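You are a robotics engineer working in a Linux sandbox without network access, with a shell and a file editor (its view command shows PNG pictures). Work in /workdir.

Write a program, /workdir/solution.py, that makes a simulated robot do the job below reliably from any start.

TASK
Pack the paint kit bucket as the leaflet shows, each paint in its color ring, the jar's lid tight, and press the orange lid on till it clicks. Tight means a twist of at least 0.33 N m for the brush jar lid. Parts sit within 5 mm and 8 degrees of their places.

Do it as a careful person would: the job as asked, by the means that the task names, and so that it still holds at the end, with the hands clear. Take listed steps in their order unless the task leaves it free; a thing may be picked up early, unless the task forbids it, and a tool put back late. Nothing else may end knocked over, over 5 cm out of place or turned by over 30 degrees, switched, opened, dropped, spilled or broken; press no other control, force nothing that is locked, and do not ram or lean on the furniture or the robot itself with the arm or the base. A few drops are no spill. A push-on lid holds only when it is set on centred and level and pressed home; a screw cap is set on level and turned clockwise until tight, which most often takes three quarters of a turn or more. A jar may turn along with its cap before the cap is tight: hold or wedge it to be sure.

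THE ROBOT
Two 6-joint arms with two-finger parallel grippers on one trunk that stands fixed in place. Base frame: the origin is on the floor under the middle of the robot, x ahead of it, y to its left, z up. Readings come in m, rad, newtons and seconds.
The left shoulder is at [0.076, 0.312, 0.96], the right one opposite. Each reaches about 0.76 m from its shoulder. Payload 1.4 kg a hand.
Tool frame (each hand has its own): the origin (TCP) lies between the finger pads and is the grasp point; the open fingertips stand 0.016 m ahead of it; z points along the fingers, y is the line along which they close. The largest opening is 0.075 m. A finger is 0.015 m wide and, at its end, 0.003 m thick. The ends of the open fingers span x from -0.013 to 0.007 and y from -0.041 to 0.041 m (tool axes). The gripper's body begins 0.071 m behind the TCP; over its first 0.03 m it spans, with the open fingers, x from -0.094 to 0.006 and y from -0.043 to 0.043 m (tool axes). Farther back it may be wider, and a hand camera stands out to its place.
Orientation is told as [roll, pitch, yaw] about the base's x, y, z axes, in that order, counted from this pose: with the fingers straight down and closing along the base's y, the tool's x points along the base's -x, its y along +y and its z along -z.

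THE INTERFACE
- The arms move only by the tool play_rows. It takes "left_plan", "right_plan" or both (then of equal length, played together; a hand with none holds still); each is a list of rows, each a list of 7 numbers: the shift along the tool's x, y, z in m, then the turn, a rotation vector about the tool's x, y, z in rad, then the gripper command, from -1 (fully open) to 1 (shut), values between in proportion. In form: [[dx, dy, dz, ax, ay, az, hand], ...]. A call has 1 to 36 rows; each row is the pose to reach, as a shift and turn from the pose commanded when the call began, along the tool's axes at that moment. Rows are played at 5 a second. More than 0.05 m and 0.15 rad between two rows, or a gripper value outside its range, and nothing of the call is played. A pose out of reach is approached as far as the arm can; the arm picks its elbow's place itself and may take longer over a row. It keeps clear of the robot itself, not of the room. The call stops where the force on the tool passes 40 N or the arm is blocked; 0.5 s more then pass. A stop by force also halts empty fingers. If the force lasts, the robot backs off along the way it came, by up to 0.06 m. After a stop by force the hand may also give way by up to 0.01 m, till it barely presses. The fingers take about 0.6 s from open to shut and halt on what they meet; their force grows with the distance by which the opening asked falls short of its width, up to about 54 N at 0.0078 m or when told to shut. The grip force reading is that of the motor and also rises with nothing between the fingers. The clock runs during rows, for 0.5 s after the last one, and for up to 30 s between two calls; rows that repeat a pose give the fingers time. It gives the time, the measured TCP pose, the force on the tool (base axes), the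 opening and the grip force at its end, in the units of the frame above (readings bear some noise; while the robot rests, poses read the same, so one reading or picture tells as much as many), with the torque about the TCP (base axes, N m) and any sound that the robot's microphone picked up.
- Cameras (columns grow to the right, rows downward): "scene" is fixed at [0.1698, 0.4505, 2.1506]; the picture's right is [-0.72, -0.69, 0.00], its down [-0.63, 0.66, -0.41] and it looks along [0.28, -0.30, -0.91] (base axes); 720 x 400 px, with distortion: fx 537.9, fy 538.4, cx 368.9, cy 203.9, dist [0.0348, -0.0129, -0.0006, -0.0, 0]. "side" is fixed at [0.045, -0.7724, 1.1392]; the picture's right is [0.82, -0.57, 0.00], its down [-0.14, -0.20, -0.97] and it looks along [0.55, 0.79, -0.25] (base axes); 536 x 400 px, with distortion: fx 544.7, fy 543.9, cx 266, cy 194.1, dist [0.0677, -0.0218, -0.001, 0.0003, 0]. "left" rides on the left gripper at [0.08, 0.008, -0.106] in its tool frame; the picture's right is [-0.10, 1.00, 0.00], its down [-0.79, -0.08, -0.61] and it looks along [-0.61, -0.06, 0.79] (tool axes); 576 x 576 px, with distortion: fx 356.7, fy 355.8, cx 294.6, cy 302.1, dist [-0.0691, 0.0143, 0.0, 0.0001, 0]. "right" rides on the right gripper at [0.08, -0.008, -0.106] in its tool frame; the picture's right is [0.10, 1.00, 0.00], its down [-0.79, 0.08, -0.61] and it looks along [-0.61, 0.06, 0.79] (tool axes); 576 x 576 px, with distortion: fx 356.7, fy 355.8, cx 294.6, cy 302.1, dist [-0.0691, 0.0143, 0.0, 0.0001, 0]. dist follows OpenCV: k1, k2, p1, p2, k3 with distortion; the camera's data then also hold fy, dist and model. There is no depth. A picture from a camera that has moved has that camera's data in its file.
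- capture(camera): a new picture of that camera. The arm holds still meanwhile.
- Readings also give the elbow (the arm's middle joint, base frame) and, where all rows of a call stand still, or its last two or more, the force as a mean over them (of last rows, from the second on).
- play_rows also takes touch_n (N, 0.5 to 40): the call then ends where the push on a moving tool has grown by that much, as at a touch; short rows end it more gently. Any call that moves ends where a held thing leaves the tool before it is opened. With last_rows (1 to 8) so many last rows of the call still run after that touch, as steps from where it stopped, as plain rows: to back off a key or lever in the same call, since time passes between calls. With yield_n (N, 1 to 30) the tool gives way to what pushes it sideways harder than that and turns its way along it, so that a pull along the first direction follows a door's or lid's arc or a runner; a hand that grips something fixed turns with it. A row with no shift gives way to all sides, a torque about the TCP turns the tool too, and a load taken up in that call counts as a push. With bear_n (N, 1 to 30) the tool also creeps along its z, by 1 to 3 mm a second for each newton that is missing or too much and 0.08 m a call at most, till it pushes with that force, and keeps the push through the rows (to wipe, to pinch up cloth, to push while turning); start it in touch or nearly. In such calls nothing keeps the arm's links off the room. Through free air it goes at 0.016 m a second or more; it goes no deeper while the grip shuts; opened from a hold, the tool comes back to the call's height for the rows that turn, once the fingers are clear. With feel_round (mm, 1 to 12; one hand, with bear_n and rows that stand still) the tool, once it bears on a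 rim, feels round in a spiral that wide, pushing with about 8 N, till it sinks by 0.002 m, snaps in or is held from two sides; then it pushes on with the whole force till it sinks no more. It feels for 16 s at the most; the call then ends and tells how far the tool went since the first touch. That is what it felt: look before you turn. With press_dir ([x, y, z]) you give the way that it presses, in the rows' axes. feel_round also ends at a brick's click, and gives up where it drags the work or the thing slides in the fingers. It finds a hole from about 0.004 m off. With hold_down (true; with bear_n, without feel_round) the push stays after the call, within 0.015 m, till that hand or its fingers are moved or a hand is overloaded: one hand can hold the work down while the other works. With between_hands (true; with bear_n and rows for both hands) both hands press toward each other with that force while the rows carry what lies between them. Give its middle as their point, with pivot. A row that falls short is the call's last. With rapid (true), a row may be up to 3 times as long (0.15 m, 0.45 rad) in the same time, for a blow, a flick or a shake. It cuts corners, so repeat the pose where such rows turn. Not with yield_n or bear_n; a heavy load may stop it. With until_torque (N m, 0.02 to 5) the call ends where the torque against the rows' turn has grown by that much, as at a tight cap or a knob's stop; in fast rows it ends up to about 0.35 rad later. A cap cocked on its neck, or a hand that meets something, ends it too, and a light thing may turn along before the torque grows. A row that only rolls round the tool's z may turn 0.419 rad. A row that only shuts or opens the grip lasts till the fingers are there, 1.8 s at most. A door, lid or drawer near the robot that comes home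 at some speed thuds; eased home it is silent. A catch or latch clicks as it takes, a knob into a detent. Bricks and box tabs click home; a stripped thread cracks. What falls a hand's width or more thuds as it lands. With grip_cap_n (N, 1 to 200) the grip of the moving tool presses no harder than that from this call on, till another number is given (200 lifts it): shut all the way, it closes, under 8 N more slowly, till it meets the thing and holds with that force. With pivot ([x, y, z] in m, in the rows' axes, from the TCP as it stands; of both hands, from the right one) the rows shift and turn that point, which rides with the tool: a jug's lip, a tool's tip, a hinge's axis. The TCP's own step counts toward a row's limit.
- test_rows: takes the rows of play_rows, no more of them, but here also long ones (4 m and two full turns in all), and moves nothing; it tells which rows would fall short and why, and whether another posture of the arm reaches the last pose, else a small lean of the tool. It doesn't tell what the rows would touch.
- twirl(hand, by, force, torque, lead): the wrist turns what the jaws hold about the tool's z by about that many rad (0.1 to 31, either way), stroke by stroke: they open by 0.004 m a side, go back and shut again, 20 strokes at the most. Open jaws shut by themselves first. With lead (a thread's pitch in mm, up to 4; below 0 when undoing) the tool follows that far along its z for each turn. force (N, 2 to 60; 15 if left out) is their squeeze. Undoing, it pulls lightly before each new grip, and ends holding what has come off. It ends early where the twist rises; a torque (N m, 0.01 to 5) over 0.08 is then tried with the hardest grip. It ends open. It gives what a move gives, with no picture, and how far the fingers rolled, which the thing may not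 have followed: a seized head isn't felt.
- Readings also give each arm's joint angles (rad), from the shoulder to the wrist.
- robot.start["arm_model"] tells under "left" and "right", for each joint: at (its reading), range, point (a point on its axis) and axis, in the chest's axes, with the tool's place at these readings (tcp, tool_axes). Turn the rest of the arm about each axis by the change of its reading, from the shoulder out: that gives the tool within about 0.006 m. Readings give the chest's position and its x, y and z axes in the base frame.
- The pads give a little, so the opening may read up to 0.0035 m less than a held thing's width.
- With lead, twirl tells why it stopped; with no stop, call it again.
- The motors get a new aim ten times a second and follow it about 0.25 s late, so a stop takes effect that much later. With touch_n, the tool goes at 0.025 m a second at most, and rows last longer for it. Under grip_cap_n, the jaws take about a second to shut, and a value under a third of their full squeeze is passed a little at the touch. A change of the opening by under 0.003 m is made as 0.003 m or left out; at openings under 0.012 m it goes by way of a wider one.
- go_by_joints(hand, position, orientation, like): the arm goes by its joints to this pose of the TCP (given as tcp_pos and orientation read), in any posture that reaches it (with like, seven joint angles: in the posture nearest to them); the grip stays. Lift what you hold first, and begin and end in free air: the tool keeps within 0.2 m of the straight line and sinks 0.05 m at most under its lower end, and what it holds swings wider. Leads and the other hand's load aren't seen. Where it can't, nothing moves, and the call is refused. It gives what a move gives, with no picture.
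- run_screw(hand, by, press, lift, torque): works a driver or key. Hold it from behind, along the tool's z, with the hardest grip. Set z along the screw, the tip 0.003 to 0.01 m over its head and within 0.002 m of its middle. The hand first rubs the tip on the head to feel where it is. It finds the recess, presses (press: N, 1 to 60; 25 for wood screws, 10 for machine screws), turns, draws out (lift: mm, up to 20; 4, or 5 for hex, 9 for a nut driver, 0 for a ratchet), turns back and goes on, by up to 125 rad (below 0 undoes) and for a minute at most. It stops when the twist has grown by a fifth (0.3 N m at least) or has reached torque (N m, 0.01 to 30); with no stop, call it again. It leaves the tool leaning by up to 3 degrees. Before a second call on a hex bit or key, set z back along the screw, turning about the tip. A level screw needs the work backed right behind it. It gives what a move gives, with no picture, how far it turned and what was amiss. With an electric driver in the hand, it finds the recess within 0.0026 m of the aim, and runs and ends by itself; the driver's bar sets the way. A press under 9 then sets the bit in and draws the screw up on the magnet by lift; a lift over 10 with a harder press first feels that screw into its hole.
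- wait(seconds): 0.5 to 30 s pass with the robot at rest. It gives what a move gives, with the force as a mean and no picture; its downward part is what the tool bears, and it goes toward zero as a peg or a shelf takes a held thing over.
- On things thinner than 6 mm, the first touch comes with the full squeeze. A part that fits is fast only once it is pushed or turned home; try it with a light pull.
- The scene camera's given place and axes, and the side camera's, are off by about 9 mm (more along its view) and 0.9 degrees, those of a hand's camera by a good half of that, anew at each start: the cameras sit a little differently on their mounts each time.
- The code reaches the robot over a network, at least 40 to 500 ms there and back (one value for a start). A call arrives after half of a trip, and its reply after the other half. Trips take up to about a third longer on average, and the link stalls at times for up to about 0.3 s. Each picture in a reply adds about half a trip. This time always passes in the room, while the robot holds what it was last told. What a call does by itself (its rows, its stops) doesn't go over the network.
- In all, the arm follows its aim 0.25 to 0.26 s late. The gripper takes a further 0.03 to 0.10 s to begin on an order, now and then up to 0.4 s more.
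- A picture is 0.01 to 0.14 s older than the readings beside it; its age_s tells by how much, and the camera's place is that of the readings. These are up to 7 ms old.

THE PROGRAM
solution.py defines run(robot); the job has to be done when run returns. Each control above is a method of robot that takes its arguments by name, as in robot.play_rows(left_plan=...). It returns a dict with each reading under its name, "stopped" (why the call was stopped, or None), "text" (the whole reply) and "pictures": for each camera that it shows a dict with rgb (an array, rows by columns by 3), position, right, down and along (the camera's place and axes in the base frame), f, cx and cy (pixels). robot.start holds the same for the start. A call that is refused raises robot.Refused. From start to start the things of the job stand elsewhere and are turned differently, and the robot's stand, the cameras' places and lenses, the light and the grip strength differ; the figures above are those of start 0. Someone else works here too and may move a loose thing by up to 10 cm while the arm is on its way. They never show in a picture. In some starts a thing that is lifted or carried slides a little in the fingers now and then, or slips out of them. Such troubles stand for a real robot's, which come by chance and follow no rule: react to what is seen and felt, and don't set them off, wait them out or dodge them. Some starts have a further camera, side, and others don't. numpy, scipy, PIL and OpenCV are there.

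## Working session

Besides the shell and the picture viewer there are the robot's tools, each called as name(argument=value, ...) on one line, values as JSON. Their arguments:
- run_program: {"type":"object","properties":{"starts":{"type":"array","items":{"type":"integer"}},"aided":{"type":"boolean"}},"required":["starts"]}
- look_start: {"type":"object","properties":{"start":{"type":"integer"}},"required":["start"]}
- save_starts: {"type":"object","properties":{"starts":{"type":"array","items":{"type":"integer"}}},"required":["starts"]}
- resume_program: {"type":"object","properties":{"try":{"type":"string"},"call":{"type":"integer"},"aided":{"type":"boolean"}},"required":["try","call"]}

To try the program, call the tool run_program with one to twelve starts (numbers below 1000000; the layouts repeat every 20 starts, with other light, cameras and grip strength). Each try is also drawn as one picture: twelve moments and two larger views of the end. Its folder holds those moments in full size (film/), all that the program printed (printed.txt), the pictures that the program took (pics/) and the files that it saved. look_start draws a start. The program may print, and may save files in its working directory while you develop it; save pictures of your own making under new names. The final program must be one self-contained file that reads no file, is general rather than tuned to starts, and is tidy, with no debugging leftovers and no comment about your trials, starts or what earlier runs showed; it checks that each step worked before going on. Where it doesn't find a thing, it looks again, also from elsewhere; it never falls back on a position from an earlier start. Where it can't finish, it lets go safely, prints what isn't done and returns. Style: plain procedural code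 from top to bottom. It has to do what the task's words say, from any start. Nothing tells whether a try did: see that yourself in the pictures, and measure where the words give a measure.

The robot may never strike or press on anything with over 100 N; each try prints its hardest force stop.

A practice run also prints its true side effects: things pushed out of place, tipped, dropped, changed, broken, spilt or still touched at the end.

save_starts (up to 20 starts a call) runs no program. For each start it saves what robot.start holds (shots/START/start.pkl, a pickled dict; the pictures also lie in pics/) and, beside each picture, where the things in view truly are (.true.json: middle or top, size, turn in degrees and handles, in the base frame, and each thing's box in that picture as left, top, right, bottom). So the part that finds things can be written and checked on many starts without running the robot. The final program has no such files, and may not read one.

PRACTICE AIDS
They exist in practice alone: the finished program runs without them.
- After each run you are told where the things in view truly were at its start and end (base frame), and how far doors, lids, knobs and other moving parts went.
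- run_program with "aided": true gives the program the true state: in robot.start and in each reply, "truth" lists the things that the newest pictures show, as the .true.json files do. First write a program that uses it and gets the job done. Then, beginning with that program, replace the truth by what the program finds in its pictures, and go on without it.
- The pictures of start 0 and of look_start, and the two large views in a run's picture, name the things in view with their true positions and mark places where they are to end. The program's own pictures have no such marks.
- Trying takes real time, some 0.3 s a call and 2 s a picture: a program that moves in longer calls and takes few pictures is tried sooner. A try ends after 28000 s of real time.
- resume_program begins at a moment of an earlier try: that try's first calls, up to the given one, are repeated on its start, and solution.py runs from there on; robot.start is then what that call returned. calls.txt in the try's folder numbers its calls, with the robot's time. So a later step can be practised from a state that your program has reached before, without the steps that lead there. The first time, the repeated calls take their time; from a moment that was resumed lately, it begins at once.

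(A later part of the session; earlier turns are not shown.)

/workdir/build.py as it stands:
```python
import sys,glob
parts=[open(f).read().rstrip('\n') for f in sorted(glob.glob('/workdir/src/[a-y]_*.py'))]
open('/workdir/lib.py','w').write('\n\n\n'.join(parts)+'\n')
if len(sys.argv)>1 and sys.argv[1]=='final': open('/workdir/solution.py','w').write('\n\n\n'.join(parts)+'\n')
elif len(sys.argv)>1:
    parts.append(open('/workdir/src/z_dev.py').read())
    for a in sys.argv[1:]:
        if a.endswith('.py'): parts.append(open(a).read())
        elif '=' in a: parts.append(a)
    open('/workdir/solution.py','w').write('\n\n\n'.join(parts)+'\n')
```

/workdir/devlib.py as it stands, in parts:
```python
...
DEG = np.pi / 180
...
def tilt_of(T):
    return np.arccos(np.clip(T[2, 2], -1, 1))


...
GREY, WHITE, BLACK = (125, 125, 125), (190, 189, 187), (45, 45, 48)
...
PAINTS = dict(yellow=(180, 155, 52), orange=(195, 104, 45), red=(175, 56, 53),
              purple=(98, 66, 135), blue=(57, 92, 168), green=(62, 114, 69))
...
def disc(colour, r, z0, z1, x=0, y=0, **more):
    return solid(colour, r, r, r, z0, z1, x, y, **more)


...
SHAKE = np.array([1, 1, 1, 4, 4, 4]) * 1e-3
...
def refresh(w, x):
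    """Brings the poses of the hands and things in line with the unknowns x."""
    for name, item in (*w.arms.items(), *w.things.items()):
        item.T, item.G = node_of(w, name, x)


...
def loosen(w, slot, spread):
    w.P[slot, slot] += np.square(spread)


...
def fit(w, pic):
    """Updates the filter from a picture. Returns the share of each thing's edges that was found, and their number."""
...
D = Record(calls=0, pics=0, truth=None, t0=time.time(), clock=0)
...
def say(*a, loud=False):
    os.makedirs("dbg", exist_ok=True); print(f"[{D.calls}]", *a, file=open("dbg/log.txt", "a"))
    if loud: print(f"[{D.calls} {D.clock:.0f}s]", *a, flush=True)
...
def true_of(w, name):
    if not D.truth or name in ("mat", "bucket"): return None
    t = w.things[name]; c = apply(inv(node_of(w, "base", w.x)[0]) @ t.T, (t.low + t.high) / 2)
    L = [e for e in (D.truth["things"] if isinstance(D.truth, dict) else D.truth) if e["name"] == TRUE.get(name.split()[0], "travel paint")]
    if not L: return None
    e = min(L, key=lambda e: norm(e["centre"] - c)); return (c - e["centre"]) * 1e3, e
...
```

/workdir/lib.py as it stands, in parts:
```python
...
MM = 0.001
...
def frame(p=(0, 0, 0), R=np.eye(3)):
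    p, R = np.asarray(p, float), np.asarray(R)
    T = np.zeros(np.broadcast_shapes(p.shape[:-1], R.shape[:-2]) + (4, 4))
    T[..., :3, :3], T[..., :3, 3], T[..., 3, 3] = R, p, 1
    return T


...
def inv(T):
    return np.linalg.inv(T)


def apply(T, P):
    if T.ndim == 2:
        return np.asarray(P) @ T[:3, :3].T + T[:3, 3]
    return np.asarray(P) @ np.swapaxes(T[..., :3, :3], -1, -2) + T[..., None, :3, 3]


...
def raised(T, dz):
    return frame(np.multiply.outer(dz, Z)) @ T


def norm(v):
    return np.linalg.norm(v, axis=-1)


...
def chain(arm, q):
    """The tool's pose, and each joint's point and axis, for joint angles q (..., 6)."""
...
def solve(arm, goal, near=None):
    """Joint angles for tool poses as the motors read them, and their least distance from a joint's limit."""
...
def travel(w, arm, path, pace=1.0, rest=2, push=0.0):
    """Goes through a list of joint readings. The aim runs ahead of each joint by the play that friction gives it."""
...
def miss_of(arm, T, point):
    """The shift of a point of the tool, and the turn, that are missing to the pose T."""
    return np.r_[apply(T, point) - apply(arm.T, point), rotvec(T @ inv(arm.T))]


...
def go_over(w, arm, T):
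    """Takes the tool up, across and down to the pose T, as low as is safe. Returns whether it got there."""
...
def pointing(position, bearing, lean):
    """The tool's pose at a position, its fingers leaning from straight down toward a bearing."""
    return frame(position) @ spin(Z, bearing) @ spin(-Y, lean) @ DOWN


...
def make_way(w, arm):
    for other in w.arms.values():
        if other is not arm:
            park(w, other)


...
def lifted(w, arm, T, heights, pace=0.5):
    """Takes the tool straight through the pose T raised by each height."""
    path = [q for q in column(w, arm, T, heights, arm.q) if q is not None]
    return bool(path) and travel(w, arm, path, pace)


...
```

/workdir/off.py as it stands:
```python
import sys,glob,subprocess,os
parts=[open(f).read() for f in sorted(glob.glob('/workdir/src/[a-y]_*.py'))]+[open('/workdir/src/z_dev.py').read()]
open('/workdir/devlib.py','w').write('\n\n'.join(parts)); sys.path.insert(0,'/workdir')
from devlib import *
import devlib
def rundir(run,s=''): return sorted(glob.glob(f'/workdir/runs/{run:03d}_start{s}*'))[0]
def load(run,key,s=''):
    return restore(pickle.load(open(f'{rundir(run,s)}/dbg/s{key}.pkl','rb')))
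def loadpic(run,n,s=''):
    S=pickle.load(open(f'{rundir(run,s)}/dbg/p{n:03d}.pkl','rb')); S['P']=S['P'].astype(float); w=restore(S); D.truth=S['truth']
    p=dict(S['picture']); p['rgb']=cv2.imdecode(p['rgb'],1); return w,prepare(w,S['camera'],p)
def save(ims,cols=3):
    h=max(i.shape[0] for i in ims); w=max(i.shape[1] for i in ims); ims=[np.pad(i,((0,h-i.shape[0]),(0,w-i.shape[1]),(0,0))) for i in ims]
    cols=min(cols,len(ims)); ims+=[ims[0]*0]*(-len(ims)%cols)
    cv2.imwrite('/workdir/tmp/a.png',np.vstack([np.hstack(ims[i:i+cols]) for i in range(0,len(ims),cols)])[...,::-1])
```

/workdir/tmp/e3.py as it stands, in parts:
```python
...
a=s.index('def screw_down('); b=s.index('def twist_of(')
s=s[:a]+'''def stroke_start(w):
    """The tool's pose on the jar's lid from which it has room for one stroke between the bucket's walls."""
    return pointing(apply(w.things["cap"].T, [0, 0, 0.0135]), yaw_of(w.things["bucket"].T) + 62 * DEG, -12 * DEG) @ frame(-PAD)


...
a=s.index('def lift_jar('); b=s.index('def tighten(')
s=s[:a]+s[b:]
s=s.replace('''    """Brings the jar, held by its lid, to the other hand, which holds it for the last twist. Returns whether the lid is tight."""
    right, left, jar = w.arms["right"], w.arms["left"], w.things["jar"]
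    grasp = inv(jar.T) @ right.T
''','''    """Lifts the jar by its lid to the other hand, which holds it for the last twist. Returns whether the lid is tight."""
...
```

```bash
cd /workdir; cat > tmp/x4.py <<'E'
def bob(w, arm, T, point, lift, least, pace):
    tool, points, axes = chain(arm, arm.q)
    J = np.c_[np.cross(axes, apply(tool, point) - points), 0.08 * axes] * FINE[:, None]
    steer = np.linalg.solve(J @ J.T + 0.008 ** 2 * np.eye(6), J * [1, 1, 1, 0.08, 0.08, 0.08])
    target, run = arm.q + steer @ miss_of(arm, T, point), -lift * steer[:, 2]
    signs = np.array(np.meshgrid(*[[1, -1]] * 6)).reshape(6, -1).T * FINE
    runs = np.where(np.abs(run) > least, run, least * signs)
    cost = norm((runs - run) @ J[:, :3]) + 0.0005 * (np.sign(runs) != arm.side).sum(1)
    D.dev = runs[cost.argmin()] @ J[:, :3], runs[cost.argmin()]; D.run = run
    travel(w, arm, [target - runs[cost.argmin()], target], pace)
FINE = np.array([1, 0, 1, 1, 1, 1])
def AFTER(w):
    rng = np.random.default_rng(1)
    for hand, pos, b, lean in (("right", (0.43, -0.08, 0.2), 0.5, 0.1), ("left", (0.47, 0.03, 0.19), -0.7, 0.4), ("left", (0.45, 0.3, 0.16), 0.2, 0.0)):
        arm = w.arms[hand]; make_way(w, arm); T0 = pointing(np.array(pos), b, lean); go_over(w, arm, T0)
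        P = apply(inv(T0), T0[:3, 3] - 0.07 * Z); say(arm.q * 1e3)
        for mode in ((0.012, 0.015, 0.1), (0.012, 0.015, 0.25), (0.006, 0.012, 0.1)):
            E = []
            for k in range(12):
                T = frame(rng.normal(size=3) * [2, 2, 0] * MM) @ T0
                bob(w, arm, T, P, *mode); m = miss_of(arm, T, P); m2 = m
                if k % 3 == 2:
                    lifted(w, arm, arm.T, [-0.007], 0.2); m2 = miss_of(arm, raised(T, -0.007), P)
                E.append(np.r_[m, (m2 - m)[:3]] * 1e3)
            E = np.array(E); say(hand, mode, "rms", np.sqrt((E[:, :6] ** 2).mean(0)), "xy", norm(E[:, :2]), "\n    drift", *E[2::3, 6:], "dev", D.dev[0] * 1e3, D.dev[1] * 1e3)
E
python build.py dev STOP=16 "RESUME=('015_start0',16)" tmp/x4.py
```

```text
(no output)
```

resume_program(try="015_start0", call=353)

```text
start 0: the program ran to its end; ended at 983 s after 150 calls; force stops 0; side effects: none; picture: runs/032_start0/film.png
truly, at the start (base frame, m): paint caddy middle [0.505, -0.29, 0.791], turned -90.0 degrees; travel paint middle [0.455, 0.253, 0.79], turned -16.0 degrees; travel paint middle [0.525, 0.385, 0.79], turned 95.0 degrees; travel paint middle [0.455, 0.385, 0.79], turned -90.0 degrees; travel paint middle [0.525, 0.253, 0.79], turned 169.0 degrees; travel paint middle [0.455, 0.187, 0.79], turned 21.0 degrees; travel paint middle [0.455, 0.319, 0.79], turned -53.0 degrees; varnish bottle middle [0.525, 0.319, 0.79], turned -10.0 degrees; brush jar middle [0.525, 0.187, 0.787], turned -90.0 degrees; brush tray middle [0.68, -0.295, 0.766], turned -90.0 degrees; short foam brush middle [0.445, -0.01, 0.757], turned -90.0 degrees; sponge dauber middle [0.45, -0.14, 0.764], turned -90.0 degrees; short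 foam brush middle [0.5, -0.01, 0.757], turned -90.0 degrees; sponge dauber middle [0.515, -0.14, 0.764], turned -90.0 degrees; brush jar lid middle [0.455, 0.13, 0.757], turned -90.0 degrees; paint kit lid middle [0.665, 0.285, 0.768], turned -90.0 degrees
truly, at the end (base frame, m): paint caddy middle [0.454, -0.023, 0.795], turned -91.0 degrees; travel paint middle [0.455, 0.253, 0.79], turned -16.0 degrees; travel paint middle [0.525, 0.385, 0.79], turned 95.0 degrees; travel paint middle [0.455, 0.385, 0.79], turned -90.0 degrees; travel paint middle [0.455, 0.187, 0.79], turned 21.0 degrees; travel paint middle [0.455, 0.319, 0.79], turned -53.0 degrees; varnish bottle middle [0.525, 0.319, 0.79], turned -10.0 degrees; brush jar middle [0.417, -0.09, 0.795], turned -106.0 degrees; brush tray middle [0.68, -0.295, 0.766], turned -90.0 degrees; short foam brush middle [0.574, -0.252, 0.757], turned -89.0 degrees; sponge dauber middle [0.412, -0.395, 0.764], turned -90.0 degrees; short foam brush middle [0.452, -0.43, 0.757], turned -178.0 degrees; sponge dauber middle [0.458, -0.395, 0.764], turned -40.0 degrees; brush jar lid middle [0.571, -0.421, 0.757], turned -152.0 degrees; paint kit lid middle [0.665, 0.285, 0.768], turned -90.0 degrees; paint kit bucket middle [0.453, -0.024, 0.816], turned -91.0 degrees
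[503 983s] END real 153
```

```bash
cd /workdir; ./lg 32
```

```text
[353] STOP 16
[356] [558.1 712.7 971.1 1280.1 1534.4 82. ]
[372] right (0.012, 0.015, 0.1) rms [0.8 1.2 3.1 7.5 9.9 2.2] xy [3.1 0.9 1.1 0.9 1.7 0.4 0.5 1.4 2.6 0.1 0.8 0.9] 
 drift [-1.7 -1.1 -2.5] [0.3 0.7 3.1] [0.8 0.2 2.5] [-0.6 0.5 1.3] dev [1.5 -1.9 -11.8] [-15. 0. 47.7 -42.6 -15. 15. ]
[388] right (0.012, 0.015, 0.25) rms [0.9 0.6 2.2 5.5 8.8 2.7] xy [1.4 0.9 1.6 0.8 0.9 0.8 1.3 0.4 0.6 0.9 1.4 1. ] 
 drift [1.2 0.5 3.2] [-0.4 -0.3 1.2] [-0.3 -0.3 0.5] [-0.7 -0.4 0.7] dev [1.5 -1.9 -11.8] [-15. 0. 47.6 -43.3 -15. 15. ]
[404] right (0.006, 0.012, 0.1) rms [1.2 1.3 2.4 9.1 15.4 4.7] xy [2.3 2. 1.9 1.1 2. 0.9 0.9 2. 1.4 1.5 2.4 1.7] 
 drift [-1.4 0.2 -0.4] [0.2 1.5 1.8] [-1. -1. -0.6] [-0.1 0. 1.2] dev [1.1 -1.5 -5.9] [-12. 0. 23.8 -21.9 -12. 12. ]
[406] [560.4 738. 1003. 1048.5 1495.6 -103. ]
[422] left (0.012, 0.015, 0.1) rms [0.8 0.8 3.3 6.6 9.4 2.5] xy [1.7 0.6 0.7 0.4 0.7 0.8 1.3 0.5 1.9 0.2 1. 1.8] 
 drift [-0.2 0.5 -2. ] [-0.8 -0.2 0.2] [0. -0.3 1.2] [-0.7 0.1 -3.2] dev [1.5 2.4 -11.8] [-15. 0. 47.1 -43.2 -15. 15. ]
[438] left (0.012, 0.015, 0.25) rms [1.3 0.6 2.8 4.3 6.7 2.5] xy [1.4 1.9 0.3 0.9 1.4 1.8 1.1 1.7 2.5 0.2 0.5 1.4] 
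 drift [0.7 -0.5 1.7] [0.2 -0.2 1.3] [-1.1 0.4 -1. ] [0.5 -0.1 1.8] dev [1.4 2.3 -11.8] [-15. 0. 47.2 -44.7 -15. 15. ]
[454] left (0.006, 0.012, 0.1) rms [1.2 1.1 2. 6.2 8.9 3.8] xy [1.5 0.9 2.1 2.2 1.5 2.1 1.7 1.6 1.7 0.4 1.8 1.3] 
 drift [-0.3 0.2 0.1] [-0.9 0.5 -0.2] [1.9 -1.3 4. ] [-0.3 0.6 -1.3] dev [1.2 1.9 -5.9] [-12. 0. 23.6 -22.4 -12. 12. ]
[455] [-41.6 701.4 1163.5 1315.3 1558.9 199.2]
[471] left (0.012, 0.015, 0.1) rms [1. 1.1 1.7 2.2 8.8 3. ] xy [3.2 0.8 0.8 1.1 0.5 1.1 1.9 2.1 1.8 1.1 0.9 0.5] 
 drift [0.4 0.2 1.4] [0.4 0.1 0.2] [-0.4 -0.2 -1.2] [-0.5 0.3 -0.8] dev [0.2 1.6 -11.8] [-15. 0. 47.1 -49.1 -15. 15. ]
[487] left (0.012, 0.015, 0.25) rms [0.7 0.5 1.8 1.6 10.7 2.5] xy [0.2 0.3 1. 1.2 0.9 0.7 0.4 1.2 0.7 1.3 0.4 1.2] 
 drift [-2.4 -0.4 -3.1] [-0. -0. -0.3] [-1. -0. -1.3] [-0.5 -0.5 -0.9] dev [0.2 1.6 -11.8] [-15. 0. 47.2 -48.6 -15. 15. ]
[503] left (0.006, 0.012, 0.1) rms [1.2 1.1 2.1 2. 18.4 4. ] xy [0.3 0.5 0.8 1.8 3. 1.3 1.2 0.9 1.7 1.5 3. 1.5] 
 drift [-0.3 -0.1 -1.2] [-1.1 0.1 -2.6] [-0.5 -0.1 -0.6] [-0.7 -0. -1.2] dev [0.2 1.3 -5.8] [-12. 0. 23.6 -24.4 -12. 12. ]
[503] END real 153
```

```bash
cd /workdir; nproc; free -g | head -2; ./sm 28; ./lg 28 | grep -B2 "lower" | grep -v "^--" | cut -c1-150 | head -90
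```

```text
2
               total        used        free      shared  buff/cache   available
Mem:               3           0           3           0           0           3
#### /workdir/runs/028_start0

16 cap [353] R10/90 xfv screw_down tighten xfv 
18 yellow [602] L22/-3 xfv 
20 red [699] L8/-0 v 
21 purple [738] L30/1 xv 
22 blue [787] L30/-4 v 
23 green [825] L22/-4 xv 
24 tray [889] R30/-1 xSET-FAIL[916] hunt bucket xv 
25 brush 1 [956] R22/2 v 
26 brush 2 [979] R0/91 xfv 
27 dauber 1 [1034] R10/-0 xv 
28 dauber 2 [1084] R8/0 v 
29 lid [1124] draw_near L30/-90 v {play_rows {} heard: snap} END real 1504 

[368] look 97 r all 0.74 low:purple0.0/16 | cap 0.56/45 err [1.6 0.4 1.3] rel tilt 5.2/7
[370] look 98 r all 0.74 | cap 0.57/46 err [1.6 1.2 -0.4] rel tilt 0.9/1
[371] lower False aside [0. 0.] from [0.5 0.8 15.6] to [-2. -1.1 7.8] drop 0 Fz 1.4->10.8
[377] look 100 r all 0.76 | cap 0.60/48 err [0.9 1.4 -0.7] rel tilt 0.7/2
[381] feel moved [6.6 3. -2.4]
[382] lower True aside [0. 0.] from [1.1 0.2 14.3] to [5.1 1.1 -3.6] drop 0 Fz -1.7->14.0
[524] look 118 r all 0.66 low:jar0.0/18 | cap 0.41/46 err [1.8 0.9 0.2] rel tilt 2.2/5
[528] look 119 r all 0.67 low:jar0.0/19 | cap 0.40/47 err [1. 1. 0.2] rel tilt 0.5/5
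[529] lower False aside [0. 0.] from [0.3 0.4 27.8] to [-0.5 -2.1 20.3] drop 12 Fz -0.1->6.2
[544] ! play_rows {'bear_n': 8, 'feel_round': 6} stopped in row 3 (right hand): it sank and bears again, or is held from two sides; the commanded pose
[545] feel moved [-2.6 -1.4 -12. ]
[545] lower True aside [0. 0.] from [0.2 0.2 29.4] to [3.6 0.2 8. ] drop 12 Fz -1.7->1.0
[576] look 129 l all 0.58 low:jar0.0/23 | varnish 0.54/48 err [-1.9 3.9 1.6] rel tilt 0.7/1
[581] look 130 l all 0.55 low:jar0.0/24 | varnish 0.51/43 err [-2.5 4. 1.7] rel tilt 0.9/0
[586] lower False aside [0. 0.] from [-0.9 3.8 26.8] to [8.4 -7. 23.9] drop 0 Fz -1.0->5.8
[596] feel moved [-5.2 -4.4 -31.4]
[598] ! play_rows {} stopped in row 4 (left hand): the arm was blocked (hand on something outside); the commanded pose is now the measured one
[598] lower True aside [0. 0.] from [0.3 0. 29.1] to [28.7 -40.3 9.4] drop 0 Fz -3.1->3.8
[620] look 139 l all 0.61 | yellow 0.51/86 err [-0.6 -0.8 -0. ] rel tilt 4.3/4
[621] look 140 l all 0.62 | yellow 0.51/86 err [-0.7 -0.7 -0.1] rel tilt 4.3/4
[626] lower False aside [0. 0.] from [-1.7 -2. 25.9] to [2.8 -5.4 23.6] drop 6 Fz -2.8->-0.2
[643] ! play_rows {'bear_n': 8, 'feel_round': 6} stopped in row 3 (left hand): it sank and bears again, or is held from two sides; the commanded pose 
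[644] feel moved [-1. 0.2 -23.3]
[644] lower True aside [0. 0.] from [8.5 -5.3 37.7] to [0.4 -1. -0.6] drop 6 Fz -0.2->0.3
[685] look 153 l all 0.66 low:orange0.3/84 | orange 0.35/84 err [-0.2 -0.3 0. ] rel tilt 0.1/1
[690] look 154 l all 0.67 low:orange0.4/84 | orange 0.39/84 err [-0.2 -1.1 -0.3] rel tilt 0.1/1
[695] lower True aside [0. 0.] from [-0.6 -4.9 38.1] to [-0. 0.1 10.3] drop 12 Fz -2.3->0.3
[723] look 161 l all 0.75 | red 0.54/13 err [1.5 -0.2 0.1] rel tilt 0.4/1
[728] look 162 l all 0.77 | red 0.36/11 err [1.6 0.2 -0.5] rel tilt 0.2/1
[734] lower True aside [0. 0.] from [-3.1 -0.6 26.3] to [1.1 -0.8 10.2] drop 12 Fz -0.1->1.0
[765] look 170 l all 0.62 low:jar0.1/19,orange0.0/22 | purple 0.56/55 err [0.9 -1.7 0.2] rel tilt 0.6/1
[770] look 171 l all 0.61 low:jar0.1/16,orange0.1/33 | purple 0.46/52 err [1.5 -1.4 -0.1] rel tilt 0.3/1
[775] lower False aside [0. 0.] from [-7.5 -1.5 28.2] to [8.5 -5.2 23.2] drop 12 Fz -1.4->2.5
[778] look 172 l all 0.61 low:jar0.3/18,orange0.0/23 | purple 0.54/54 err [0.6 -2.1 -0.2] rel tilt 2.3/1
[782] look 173 l all 0.61 low:jar0.1/27,orange0.0/29 | purple 0.53/55 err [1.4 -1.4 0.2] rel tilt 0.3/1
[783] lower True aside [0. 0.] from [-0. 0.4 29.2] to [1. -0.5 12.9] drop 12 Fz -1.0->0.1
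[810] look 180 l all 0.65 low:caddy0.2/48 | blue 0.47/17 err [0.6 1.1 2.9] rel tilt 0.3/1
[815] look 181 l all 0.67 low:caddy0.4/56 | blue 0.63/27 err [1.2 -0.9 1.6] rel tilt 0.3/1
[821] lower True aside [0. 0.] from [-2.9 -1.8 25.9] to [-1.5 1.1 5.1] drop 6 Fz -0.6->0.6
[863] look 190 l all 0.57 | green 0.45/80 err [2.8 -0.2 0.3] rel tilt 0.6/1
[868] look 191 l all 0.56 low:red0.3/38 | green 0.42/83 err [2.2 -0.7 -0.4] rel tilt 0.9/0
[873] lower False aside [0. 0.] from [-1.2 -3.4 30. ] to [2.9 -0.1 20. ] drop 12 Fz -0.5->0.2
[881] look 193 l all 0.54 | green 0.45/86 err [2.7 -0. 0.3] rel tilt 0.7/1
[883] look 194 l all 0.57 | green 0.43/83 err [2.8 -0.6 -0.4] rel tilt 0.5/0
[885] lower True aside [0. 0.] from [0.1 0.1 28.5] to [1.5 -0.9 11.2] drop 12 Fz -2.1->0.4
[905] look 199 r all 0.61 low:bucket0.3/37,orange0.0/17,yellow0.1/21 | tray 0.75/306 err [1.1 -2.8 -2.5] tilt 0.5/0
[910] look 200 r all 0.65 low:bucket0.3/50 | tray 0.76/306 err [1. -2.6 -1.6] tilt 0.1/0
[911] lower False aside [0. 0.] from [-0.8 0.2 41.4] to [-1.3 3.1 32.4] drop 0 Fz 0.3->7.1
[929] look 205 r all 0.65 low:bucket0.4/48 | tray 0.75/279 err [1.5 -3. -1.9] tilt 0.1/0
[934] look 206 r all 0.63 | tray 0.75/279 err [1.4 -2.7 -2.4] tilt 0.3/0
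[935] lower False aside [0. 0.] from [-0.1 0.4 41.5] to [-0.5 0.6 32.6] drop 0 Fz -3.5->2.9
[948] look 209 r all 0.60 low:orange0.0/18,red0.1/16,yellow0.0/21 | tray 0.74/278 err [1.6 -2. -2.2] tilt 0.3/0
[950] look 210 r all 0.65 low:bucket0.4/44 | tray 0.75/280 err [1.2 -2.6 -1.9] tilt 0.2/0
[952] lower True aside [0. 0.] from [-0.3 0.5 41.9] to [0.2 -0.7 0.2] drop 0 Fz 0.4->2.1
[972] look 215 r all 0.79 | brush 1 0.88/41 err [0.7 0.7 -0.1] rel tilt 1.3/1
[974] look 216 r all 0.80 | brush 1 0.93/42 err [-0.2 0.6 -0. ] rel tilt 0.3/1
[975] lower True aside [0. 0.] from [0.8 0.4 15. ] to [-1.7 0.3 0.3] drop 0 Fz 0.7->6.8
[1010] look 224 r all 0.76 | brush 2 0.91/46 err [0.2 2.2 -1.1] rel tilt 0.7/1
[1015] look 225 r all 0.74 | brush 2 0.89/46 err [-0.5 3. -0.9] rel tilt 0.2/1
[1016] lower False aside [0. 0.] from [-0.6 -0.4 12.1] to [0.2 -1.2 5.1] drop 0 Fz 0.2->4.5
[1026] look 228 r all 0.75 | brush 2 0.87/46 err [-0.4 1.8 -1. ] rel tilt 0.4/1
[1030] feel moved [0.4 0.8 -8.6]
[1030] lower True aside [0. 0.] from [0.5 -0.6 14. ] to [0.7 0.5 -3.2] drop 0 Fz 1.9->15.0
[1051] look 233 r all 0.63 low:dauber 10.1/40 | dauber 1 0.15/40 err [0.6 1.5 -0.8] rel tilt 0.4/0
[1056] look 234 r all 0.66 low:dauber 10.2/40 | dauber 1 0.17/40 err [0.2 1.6 -1.8] rel tilt 0.3/1
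[1057] lower False aside [0. 0.] from [0.4 -0.5 16. ] to [2.8 2.1 5.9] drop 0 Fz 0.9->1.5
[1070] look 237 r all 0.68 low:dauber 10.1/40 | dauber 1 0.15/40 err [0.1 0.8 -1.2] rel tilt 1.1/1
[1075] look 238 r all 0.72 low:dauber 10.1/40 | dauber 1 0.15/40 err [0.1 0.8 -1.4] rel tilt 1.0/1
[1080] lower True aside [0. 0.] from [-2.4 -1.7 7.9] to [1.2 0.9 -0.2] drop 0 Fz 0.6->1.0
[1113] look 245 r all 0.69 low:dauber 20.1/48 | dauber 2 0.08/48 err [0.3 0.5 0.1] rel tilt 0.9/1
[1118] look 246 r all 0.66 low:dauber 20.0/48 | dauber 2 0.02/48 err [0.6 -0. 0.2] rel tilt 0.6/0
[1120] lower True aside [0. 0.] from [0.3 0.9 14.2] to [3.2 2.3 -0.1] drop 0 Fz 0.8->4.5
[1169] look 255 l all 0.91 | lid 0.90/98 err [-0.6 -2.1 -2.1] rel tilt 0.3/0
[1174] look 256 l all 0.91 | lid 0.89/97 err [-0.2 -2.6 -2.3] rel tilt 0.8/1
[1179] lower True aside [0. 0.] from [2. -0.1 16.8] to [-0.8 -2.5 1.3] drop 0 Fz -2.2->2.3
```

```bash
cd /workdir; python m.py 28 194 140 154 130 234 246 crop=150,150,450,480 k=1.6; python - <<'E'
import pickle
S=pickle.load(open('/workdir/runs/028_start0/dbg/p194.pkl','rb')); L=S['truth']; L=L['things'] if isinstance(L,dict) else L
print(L[:2])
E
```

```text
[{'name': 'paint caddy', 'centre': [0.473, -0.051, 0.795], 'size': [0.192, 0.132, 0.084], 'yaw': -89.0, 'tilt': 0, 'foot_top_z': [0.753, 0.837]}, {'name': 'travel paint', 'centre': [0.433, 0.017, 0.798], 'size': [0.03, 0.03, 0.082], 'yaw': -60.0, 'tilt': 0, 'foot_top_z': [0.757, 0.839]}]
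```

View /workdir/tmp/a.png

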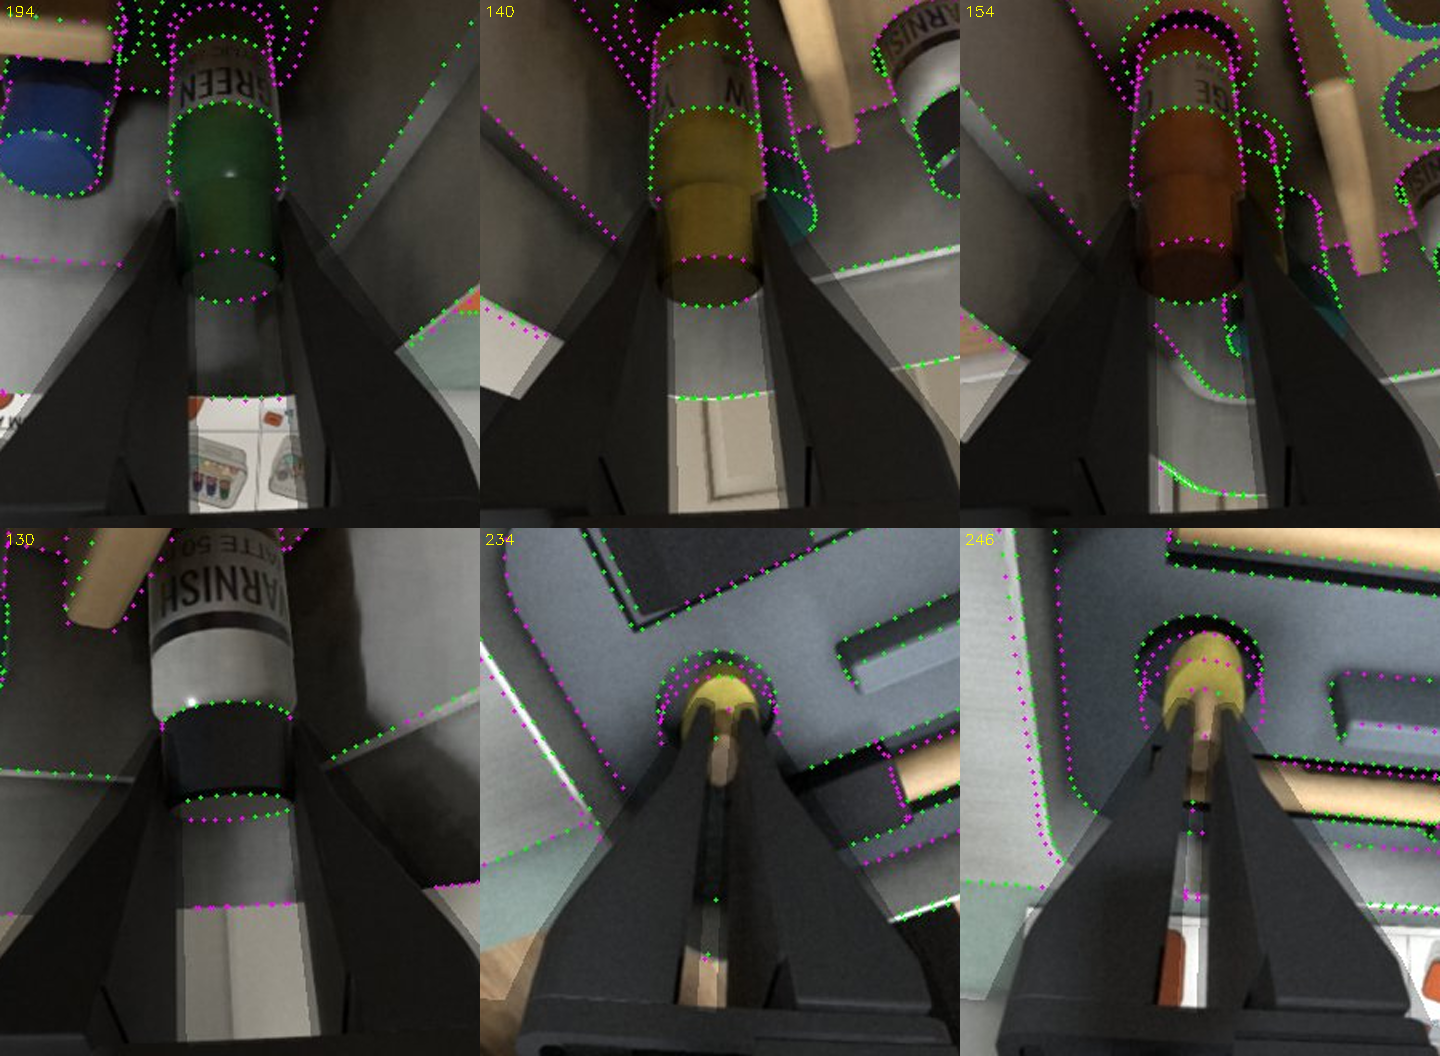

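```bash
cd /workdir; ./lg 28 | sed -n '/STEP 27/,/STEP 28/p' | cut -c1-130 | head -20; python - <<'E'
import pickle
S=pickle.load(open('/workdir/runs/028_start0/dbg/p230.pkl','rb')); L=S['truth']; L=L['things'] if isinstance(L,dict) else L
print([e for e in L if 'daub' in e['name']])
E
python m.py 28 230 231 232 crop=150,100,450,430 k=1.6; cp tmp/a.png tmp/b.png; python m.py 28 230 231 232 crop=150,100,450,430 k=1.6 raw; python -c "
import cv2,numpy as np; cv2.imwrite('/workdir/tmp/a.png',np.vstack([cv2.imread('/workdir/tmp/a.png'),cv2.imread('/workdir/tmp/b.png')]))"
```

```text
[1034] == STEP 27 pack dauber 1 real 1207
[1034] take dauber 1 at [404.9 -399.9 0. ] right merit 5.5 lean 10 bearing -0
[1038] look 230 r all 0.82 | dauber 1 0.79/74 err [-3.4 -2.8 -1.1] tilt 0.0/0
[1041] look 231 r all 0.71 | dauber 1 0.65/71 err [-3.4 -2.8 -1. ] tilt 0.0/0
[1043] shut 7.6
[1043] take -> True
[1043] set dauber 1 w 7.6 on tray [469.6 13.3 102.4]
[1047] look 232 r all 0.65 low:dauber 10.1/40 | dauber 1 0.12/40 err [0.4 1.6 -0.5] rel tilt 3.9/4
[1051] look 233 r all 0.63 low:dauber 10.1/40 | dauber 1 0.15/40 err [0.6 1.5 -0.8] rel tilt 0.4/0
[1056] look 234 r all 0.66 low:dauber 10.2/40 | dauber 1 0.17/40 err [0.2 1.6 -1.8] rel tilt 0.3/1
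[1057] lower False aside [0. 0.] from [0.4 -0.5 16. ] to [2.8 2.1 5.9] drop 0 Fz 0.9->1.5
[1060] look 235 r all 0.68 low:dauber 10.1/29 | dauber 1 0.10/29 err [0.1 1.1 -1.8] rel tilt 0.5/1
[1065] look 236 r all 0.66 low:dauber 10.1/40 | dauber 1 0.12/40 err [0.7 0.7 -1.7] rel tilt 0.9/1
[1070] look 237 r all 0.68 low:dauber 10.1/40 | dauber 1 0.15/40 err [0.1 0.8 -1.2] rel tilt 1.1/1
[1075] look 238 r all 0.72 low:dauber 10.1/40 | dauber 1 0.15/40 err [0.1 0.8 -1.4] rel tilt 1.0/1
[1080] lower True aside [0. 0.] from [-2.4 -1.7 7.9] to [1.2 0.9 -0.2] drop 0 Fz 0.6->1.0
[1084] look 239 r all 0.74 | dauber 1 0.78/49 err [0.6 1.1 -1.2] rel tilt 1.1/0
[1084] set_down -> True
[1084] == STEP 28 pack dauber 2 real 1309
[{'name': 'sponge dauber', 'centre': [0.412, -0.395, 0.764], 'size': [0.032, 0.032, 0.03], 'yaw': -90.0, 'tilt': 0, 'foot_top_z': [0.749, 0.778]}, {'name': 'sponge dauber', 'centre': [0.458, -0.395, 0.764], 'size': [0.032, 0.032, 0.03], 'yaw': -40.0, 'tilt': 0, 'foot_top_z': [0.749, 0.778]}]
```

View /workdir/tmp/a.png

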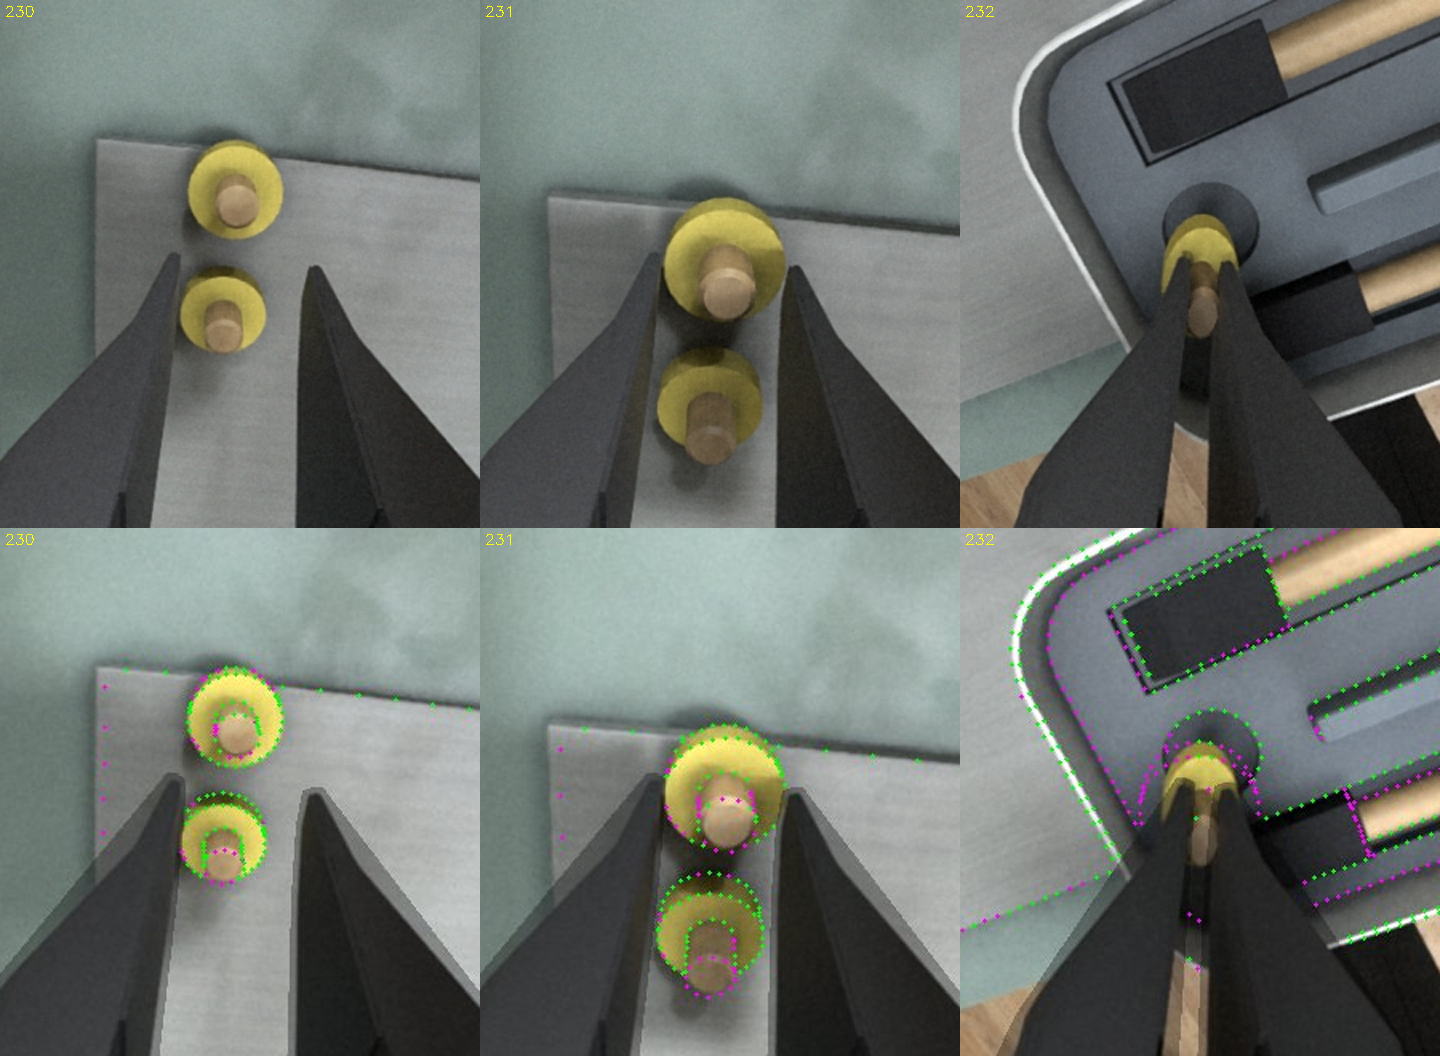

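```bash
cd /workdir; cat > tmp/p2.py <<'E'
import sys; sys.path.insert(0,'/workdir')
from off import *
import devlib as L
def paint(c,rb=15,l0=14.4,l1=39.4,sh=56,rc=13,top=82,e0="bs",e1="s"):
    return [disc(np.multiply(c,0.7),rb,0,l0,edges=e0),disc(WHITE,15,l0,l1),disc(c,rb,l1,sh,edges=e1),disc(c,rc,sh,top,edges="ts")]
def varn(rc=15.5,c0=61.5,sh=56,stripes=None):
    if not stripes: return [disc(WHITE,18,0,sh,edges="bs"),disc(WHITE,rc,sh,c0,edges=""),disc(BLACK,rc,c0,82)]
    a,b,c,d=stripes
    return [disc(WHITE,18,0,a,edges="bs"),disc(BLACK,18,a,b,edges="tb"),disc(WHITE,18,b,c,edges="s"),disc(BLACK,18,c,d,edges="tb"),disc(WHITE,18,d,sh,edges="s"),disc(WHITE,rc,sh,c0,edges=""),disc(BLACK,rc,c0,82)]
pics=[loadpic(28,n)+(D.truth,n) for n in (128,129,130,138,139,140,152,153,154,160,161,162,169,170,171,173,179,180,181,189,190,191,194)]
def ev(pk,vk,show=False,only=None):
    out=[]
    for w,pic,tr,n in pics:
        name=w.arms['left'].holds
        if not name or (only and (name=='varnish')!=(only=='v')): continue
        for k,c in PAINTS.items(): w.things[k].shape=paint(c,**pk)
        w.things['varnish'].shape=varn(**vk); D.truth=tr; x,P=w.x.copy(),w.P.copy(); refresh(w,w.x)
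        loosen(w,w.things[name].slot,np.array([2.5,.3,2.5,4,15,4])*MM); loosen(w,w.arms['left'].slots[2],.5*SHAKE)
        S=fit(w,pic); a,b=true_of(w,name),true_of(w,'caddy')
        if a and b:
            out.append(np.r_[a[0]-b[0],S.get(name,(0,0))[0]*10,tilt_of(w.things[name].T)/DEG-a[1]['tilt']])
            if show: print(n,name,out[-1],S.get(name))
        w.x,w.P=x,P
    out=np.array(out); print(pk,vk,'mean',out.mean(0),'rms',np.sqrt((out**2).mean(0)))
if __name__=='__main__':
    ev({},{},True)
    for pk in (dict(rb=14),dict(rb=14,l0=12.6,l1=38.1),dict(rb=14,l0=13.5,l1=38.8,sh=59),dict(rb=14,l0=13.5,l1=38.8,sh=59,top=81.5),dict(rb=13.6,l0=13.5,l1=38.8,sh=59)): ev(pk,{},only='p')
    for vk in (dict(rc=16),dict(rc=16,sh=59,stripes=(11.5,14.7,38.5,43)),dict(rc=16,sh=59,stripes=(12.5,15.7,39.5,43.5))): ev({},vk,True,only='v')
E
time python tmp/p2.py
```

```text
128 varnish [ 0.  -1.3  0.8  4.1  0.4] (np.float64(0.41304347826086957), 46)
129 varnish [-0.  -0.9  0.8  4.3  0.7] (np.float64(0.4339622641509434), 53)
130 varnish [-2.7  4.4  1.7  5.1  1.1] (np.float64(0.5116279069767442), 43)
138 yellow [-0.3 -0.8  0.1  5.4  0.3] (np.float64(0.5402298850574713), 87)
139 yellow [-0.4 -0.7  0.1  5.4  0.4] (np.float64(0.5402298850574713), 87)
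140 yellow [-0.5 -0.7  0.   5.5  0.3] (np.float64(0.5465116279069767), 86)
152 orange [-0.  -0.3 -0.5  3.6 -0.8] (np.float64(0.35714285714285715), 84)
153 orange [-0.2 -0.3 -0.   3.6 -1. ] (np.float64(0.35714285714285715), 84)
154 orange [-0.2 -1.1 -0.3  3.9 -1. ] (np.float64(0.39285714285714285), 84)
160 red [ 1.9 -0.4 -0.4  4.3 -0.7] (np.float64(0.42857142857142855), 14)
161 red [ 1.3 -0.4  0.1  5.3 -0.7] (np.float64(0.5333333333333333), 15)
162 red [ 1.6  0.2 -0.5  3.1 -0.8] (np.float64(0.3076923076923077), 13)
169 purple [ 1.4 -1.5  0.3  4.4 -0.7] (np.float64(0.43636363636363634), 55)
170 purple [ 1.5 -2.6 -0.8  6.2 -0.7] (np.float64(0.6206896551724138), 58)
171 purple [ 1.4 -1.2  0.   4.4 -0.6] (np.float64(0.4423076923076923), 52)
173 purple [ 2.1 -2.2 -0.7  5.3 -0.6] (np.float64(0.5263157894736842), 57)
179 blue [ 0.9  0.9  2.7  5.  -1.9] (np.float64(0.5), 16)
180 blue [ 0.8  0.1  2.5  4.7 -0.8] (np.float64(0.47058823529411764), 17)
181 blue [ 1.4 -2.6  1.2  7.1 -0.5] (np.float64(0.7142857142857143), 28)
189 green [ 3.3  0.2 -0.9  4.5 -0.6] (np.float64(0.4457831325301205), 83)
190 green [ 3.3 -0.2 -0.2  4.3 -0.4] (np.float64(0.43209876543209874), 81)
191 green [ 2.5 -0.6 -0.8  4.   0.9] (np.float64(0.40476190476190477), 84)
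194 green [ 2.9 -0.6 -0.4  4.6  0.4] (np.float64(0.4578313253012048), 83)
{} {} mean [ 0.9 -0.5  0.2  4.7 -0.3] rms [1.7 1.5 1.  4.8 0.8]
{'rb': 14} {} mean [0.2 1.1 1.8 4.2 0.7] rms [1.2 2.4 2.2 4.3 1.6]
{'rb': 14, 'l0': 12.6, 'l1': 38.1} {} mean [0.5 0.7 1.5 4.  0.4] rms [1.1 2.1 2.1 4.2 1.2]
{'rb': 14, 'l0': 13.5, 'l1': 38.8, 'sh': 59} {} mean [0.2 1.1 1.3 4.2 0.5] rms [1.  2.1 2.3 4.3 1.3]
{'rb': 14, 'l0': 13.5, 'l1': 38.8, 'sh': 59, 'top': 81.5} {} mean [0.2 1.2 1.6 4.1 0.5] rms [1.2 2.4 2.5 4.4 1.4]
{'rb': 13.6, 'l0': 13.5, 'l1': 38.8, 'sh': 59} {} mean [0.3 1.3 1.7 3.6 0.3] rms [0.9 2.5 2.2 3.8 1.1]
128 varnish [-0.  -1.1  1.   3.8  0.3] (np.float64(0.3829787234042553), 47)
129 varnish [-0.2 -0.6  1.1  4.4  0.5] (np.float64(0.43636363636363634), 55)
130 varnish [-2.4  3.7  1.6  5.1  1.2] (np.float64(0.5111111111111111), 45)
{} {'rc': 16} mean [-0.9  0.7  1.3  4.4  0.7] rms [1.4 2.3 1.3 4.5 0.8]
128 varnish [ 0.2 -1.3  0.5  6.   0. ] (np.float64(0.6), 115)
129 varnish [ 0.2 -0.7  0.7  6.  -0.3] (np.float64(0.6016260162601627), 123)
130 varnish [-0.3 -0.9  0.6  6.1  1.1] (np.float64(0.6057692307692307), 104)
{} {'rc': 16, 'sh': 59, 'stripes': (11.5, 14.7, 38.5, 43)} mean [ 0.  -1.   0.6  6.   0.3] rms [0.2 1.  0.6 6.  0.7]
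128 varnish [-0.3  0.4  1.   6.2  0. ] (np.float64(0.6173913043478261), 115)
129 varnish [-0.5  1.   1.   6.2 -0.3] (np.float64(0.6229508196721312), 122)
130 varnish [-1.   0.8  1.   6.3  0.8] (np.float64(0.6310679611650486), 103)
{} {'rc': 16, 'sh': 59, 'stripes': (12.5, 15.7, 39.5, 43.5)} mean [-0.6  0.7  1.   6.2  0.2] rms [0.7 0.7 1.  6.2 0.5]
real	0m44.431s
user	0m44.316s
sys	0m0.228s
```

```bash
cd /workdir; cat > tmp/p3.py <<'E'
from p2 import *
for pk in ({},dict(l0=12.6,l1=38.1),dict(l0=13.5,l1=38.8,sh=59),dict(e1="",e0="b",sh=59),dict(e1="",e0="b",sh=59,l0=13.5,l1=38.8),dict(e1="",e0="b",sh=59,l0=12.6,l1=38.1),dict(e1="",e0="",sh=59,l0=13.5,l1=38.8)): ev(pk,{},only='p')
E
cd tmp; time python p3.py
```

```text
{} {} mean [ 1.2 -0.7  0.1  4.7 -0.5] rms [1.7 1.2 1.  4.8 0.8]
{'l0': 12.6, 'l1': 38.1} {} mean [ 1.5 -1.3 -0.1  4.9 -0.5] rms [2.4 1.9 1.1 5.  0.8]
{'l0': 13.5, 'l1': 38.8, 'sh': 59} {} mean [ 1.5 -1.1 -0.1  4.9 -0.4] rms [2.2 1.6 1.1 5.  0.8]
{'e1': '', 'e0': 'b', 'sh': 59} {} mean [ 1.1 -0.5  0.9  4.7 -0.4] rms [1.5 1.  2.7 4.8 0.8]
{'e1': '', 'e0': 'b', 'sh': 59, 'l0': 13.5, 'l1': 38.8} {} mean [ 1.3 -0.9  0.7  4.8 -0.5] rms [2.  1.3 2.7 4.8 0.8]
{'e1': '', 'e0': 'b', 'sh': 59, 'l0': 12.6, 'l1': 38.1} {} mean [ 1.5 -1.2  0.4  4.6 -0.5] rms [2.5 1.9 2.7 4.7 0.8]
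{'e1': '', 'e0': '', 'sh': 59, 'l0': 13.5, 'l1': 38.8} {} mean [ 1.4 -0.9  0.7  5.3 -0.4] rms [2.  1.4 2.6 5.4 0.8]
real	0m46.657s
user	0m46.687s
sys	0m0.160s
```

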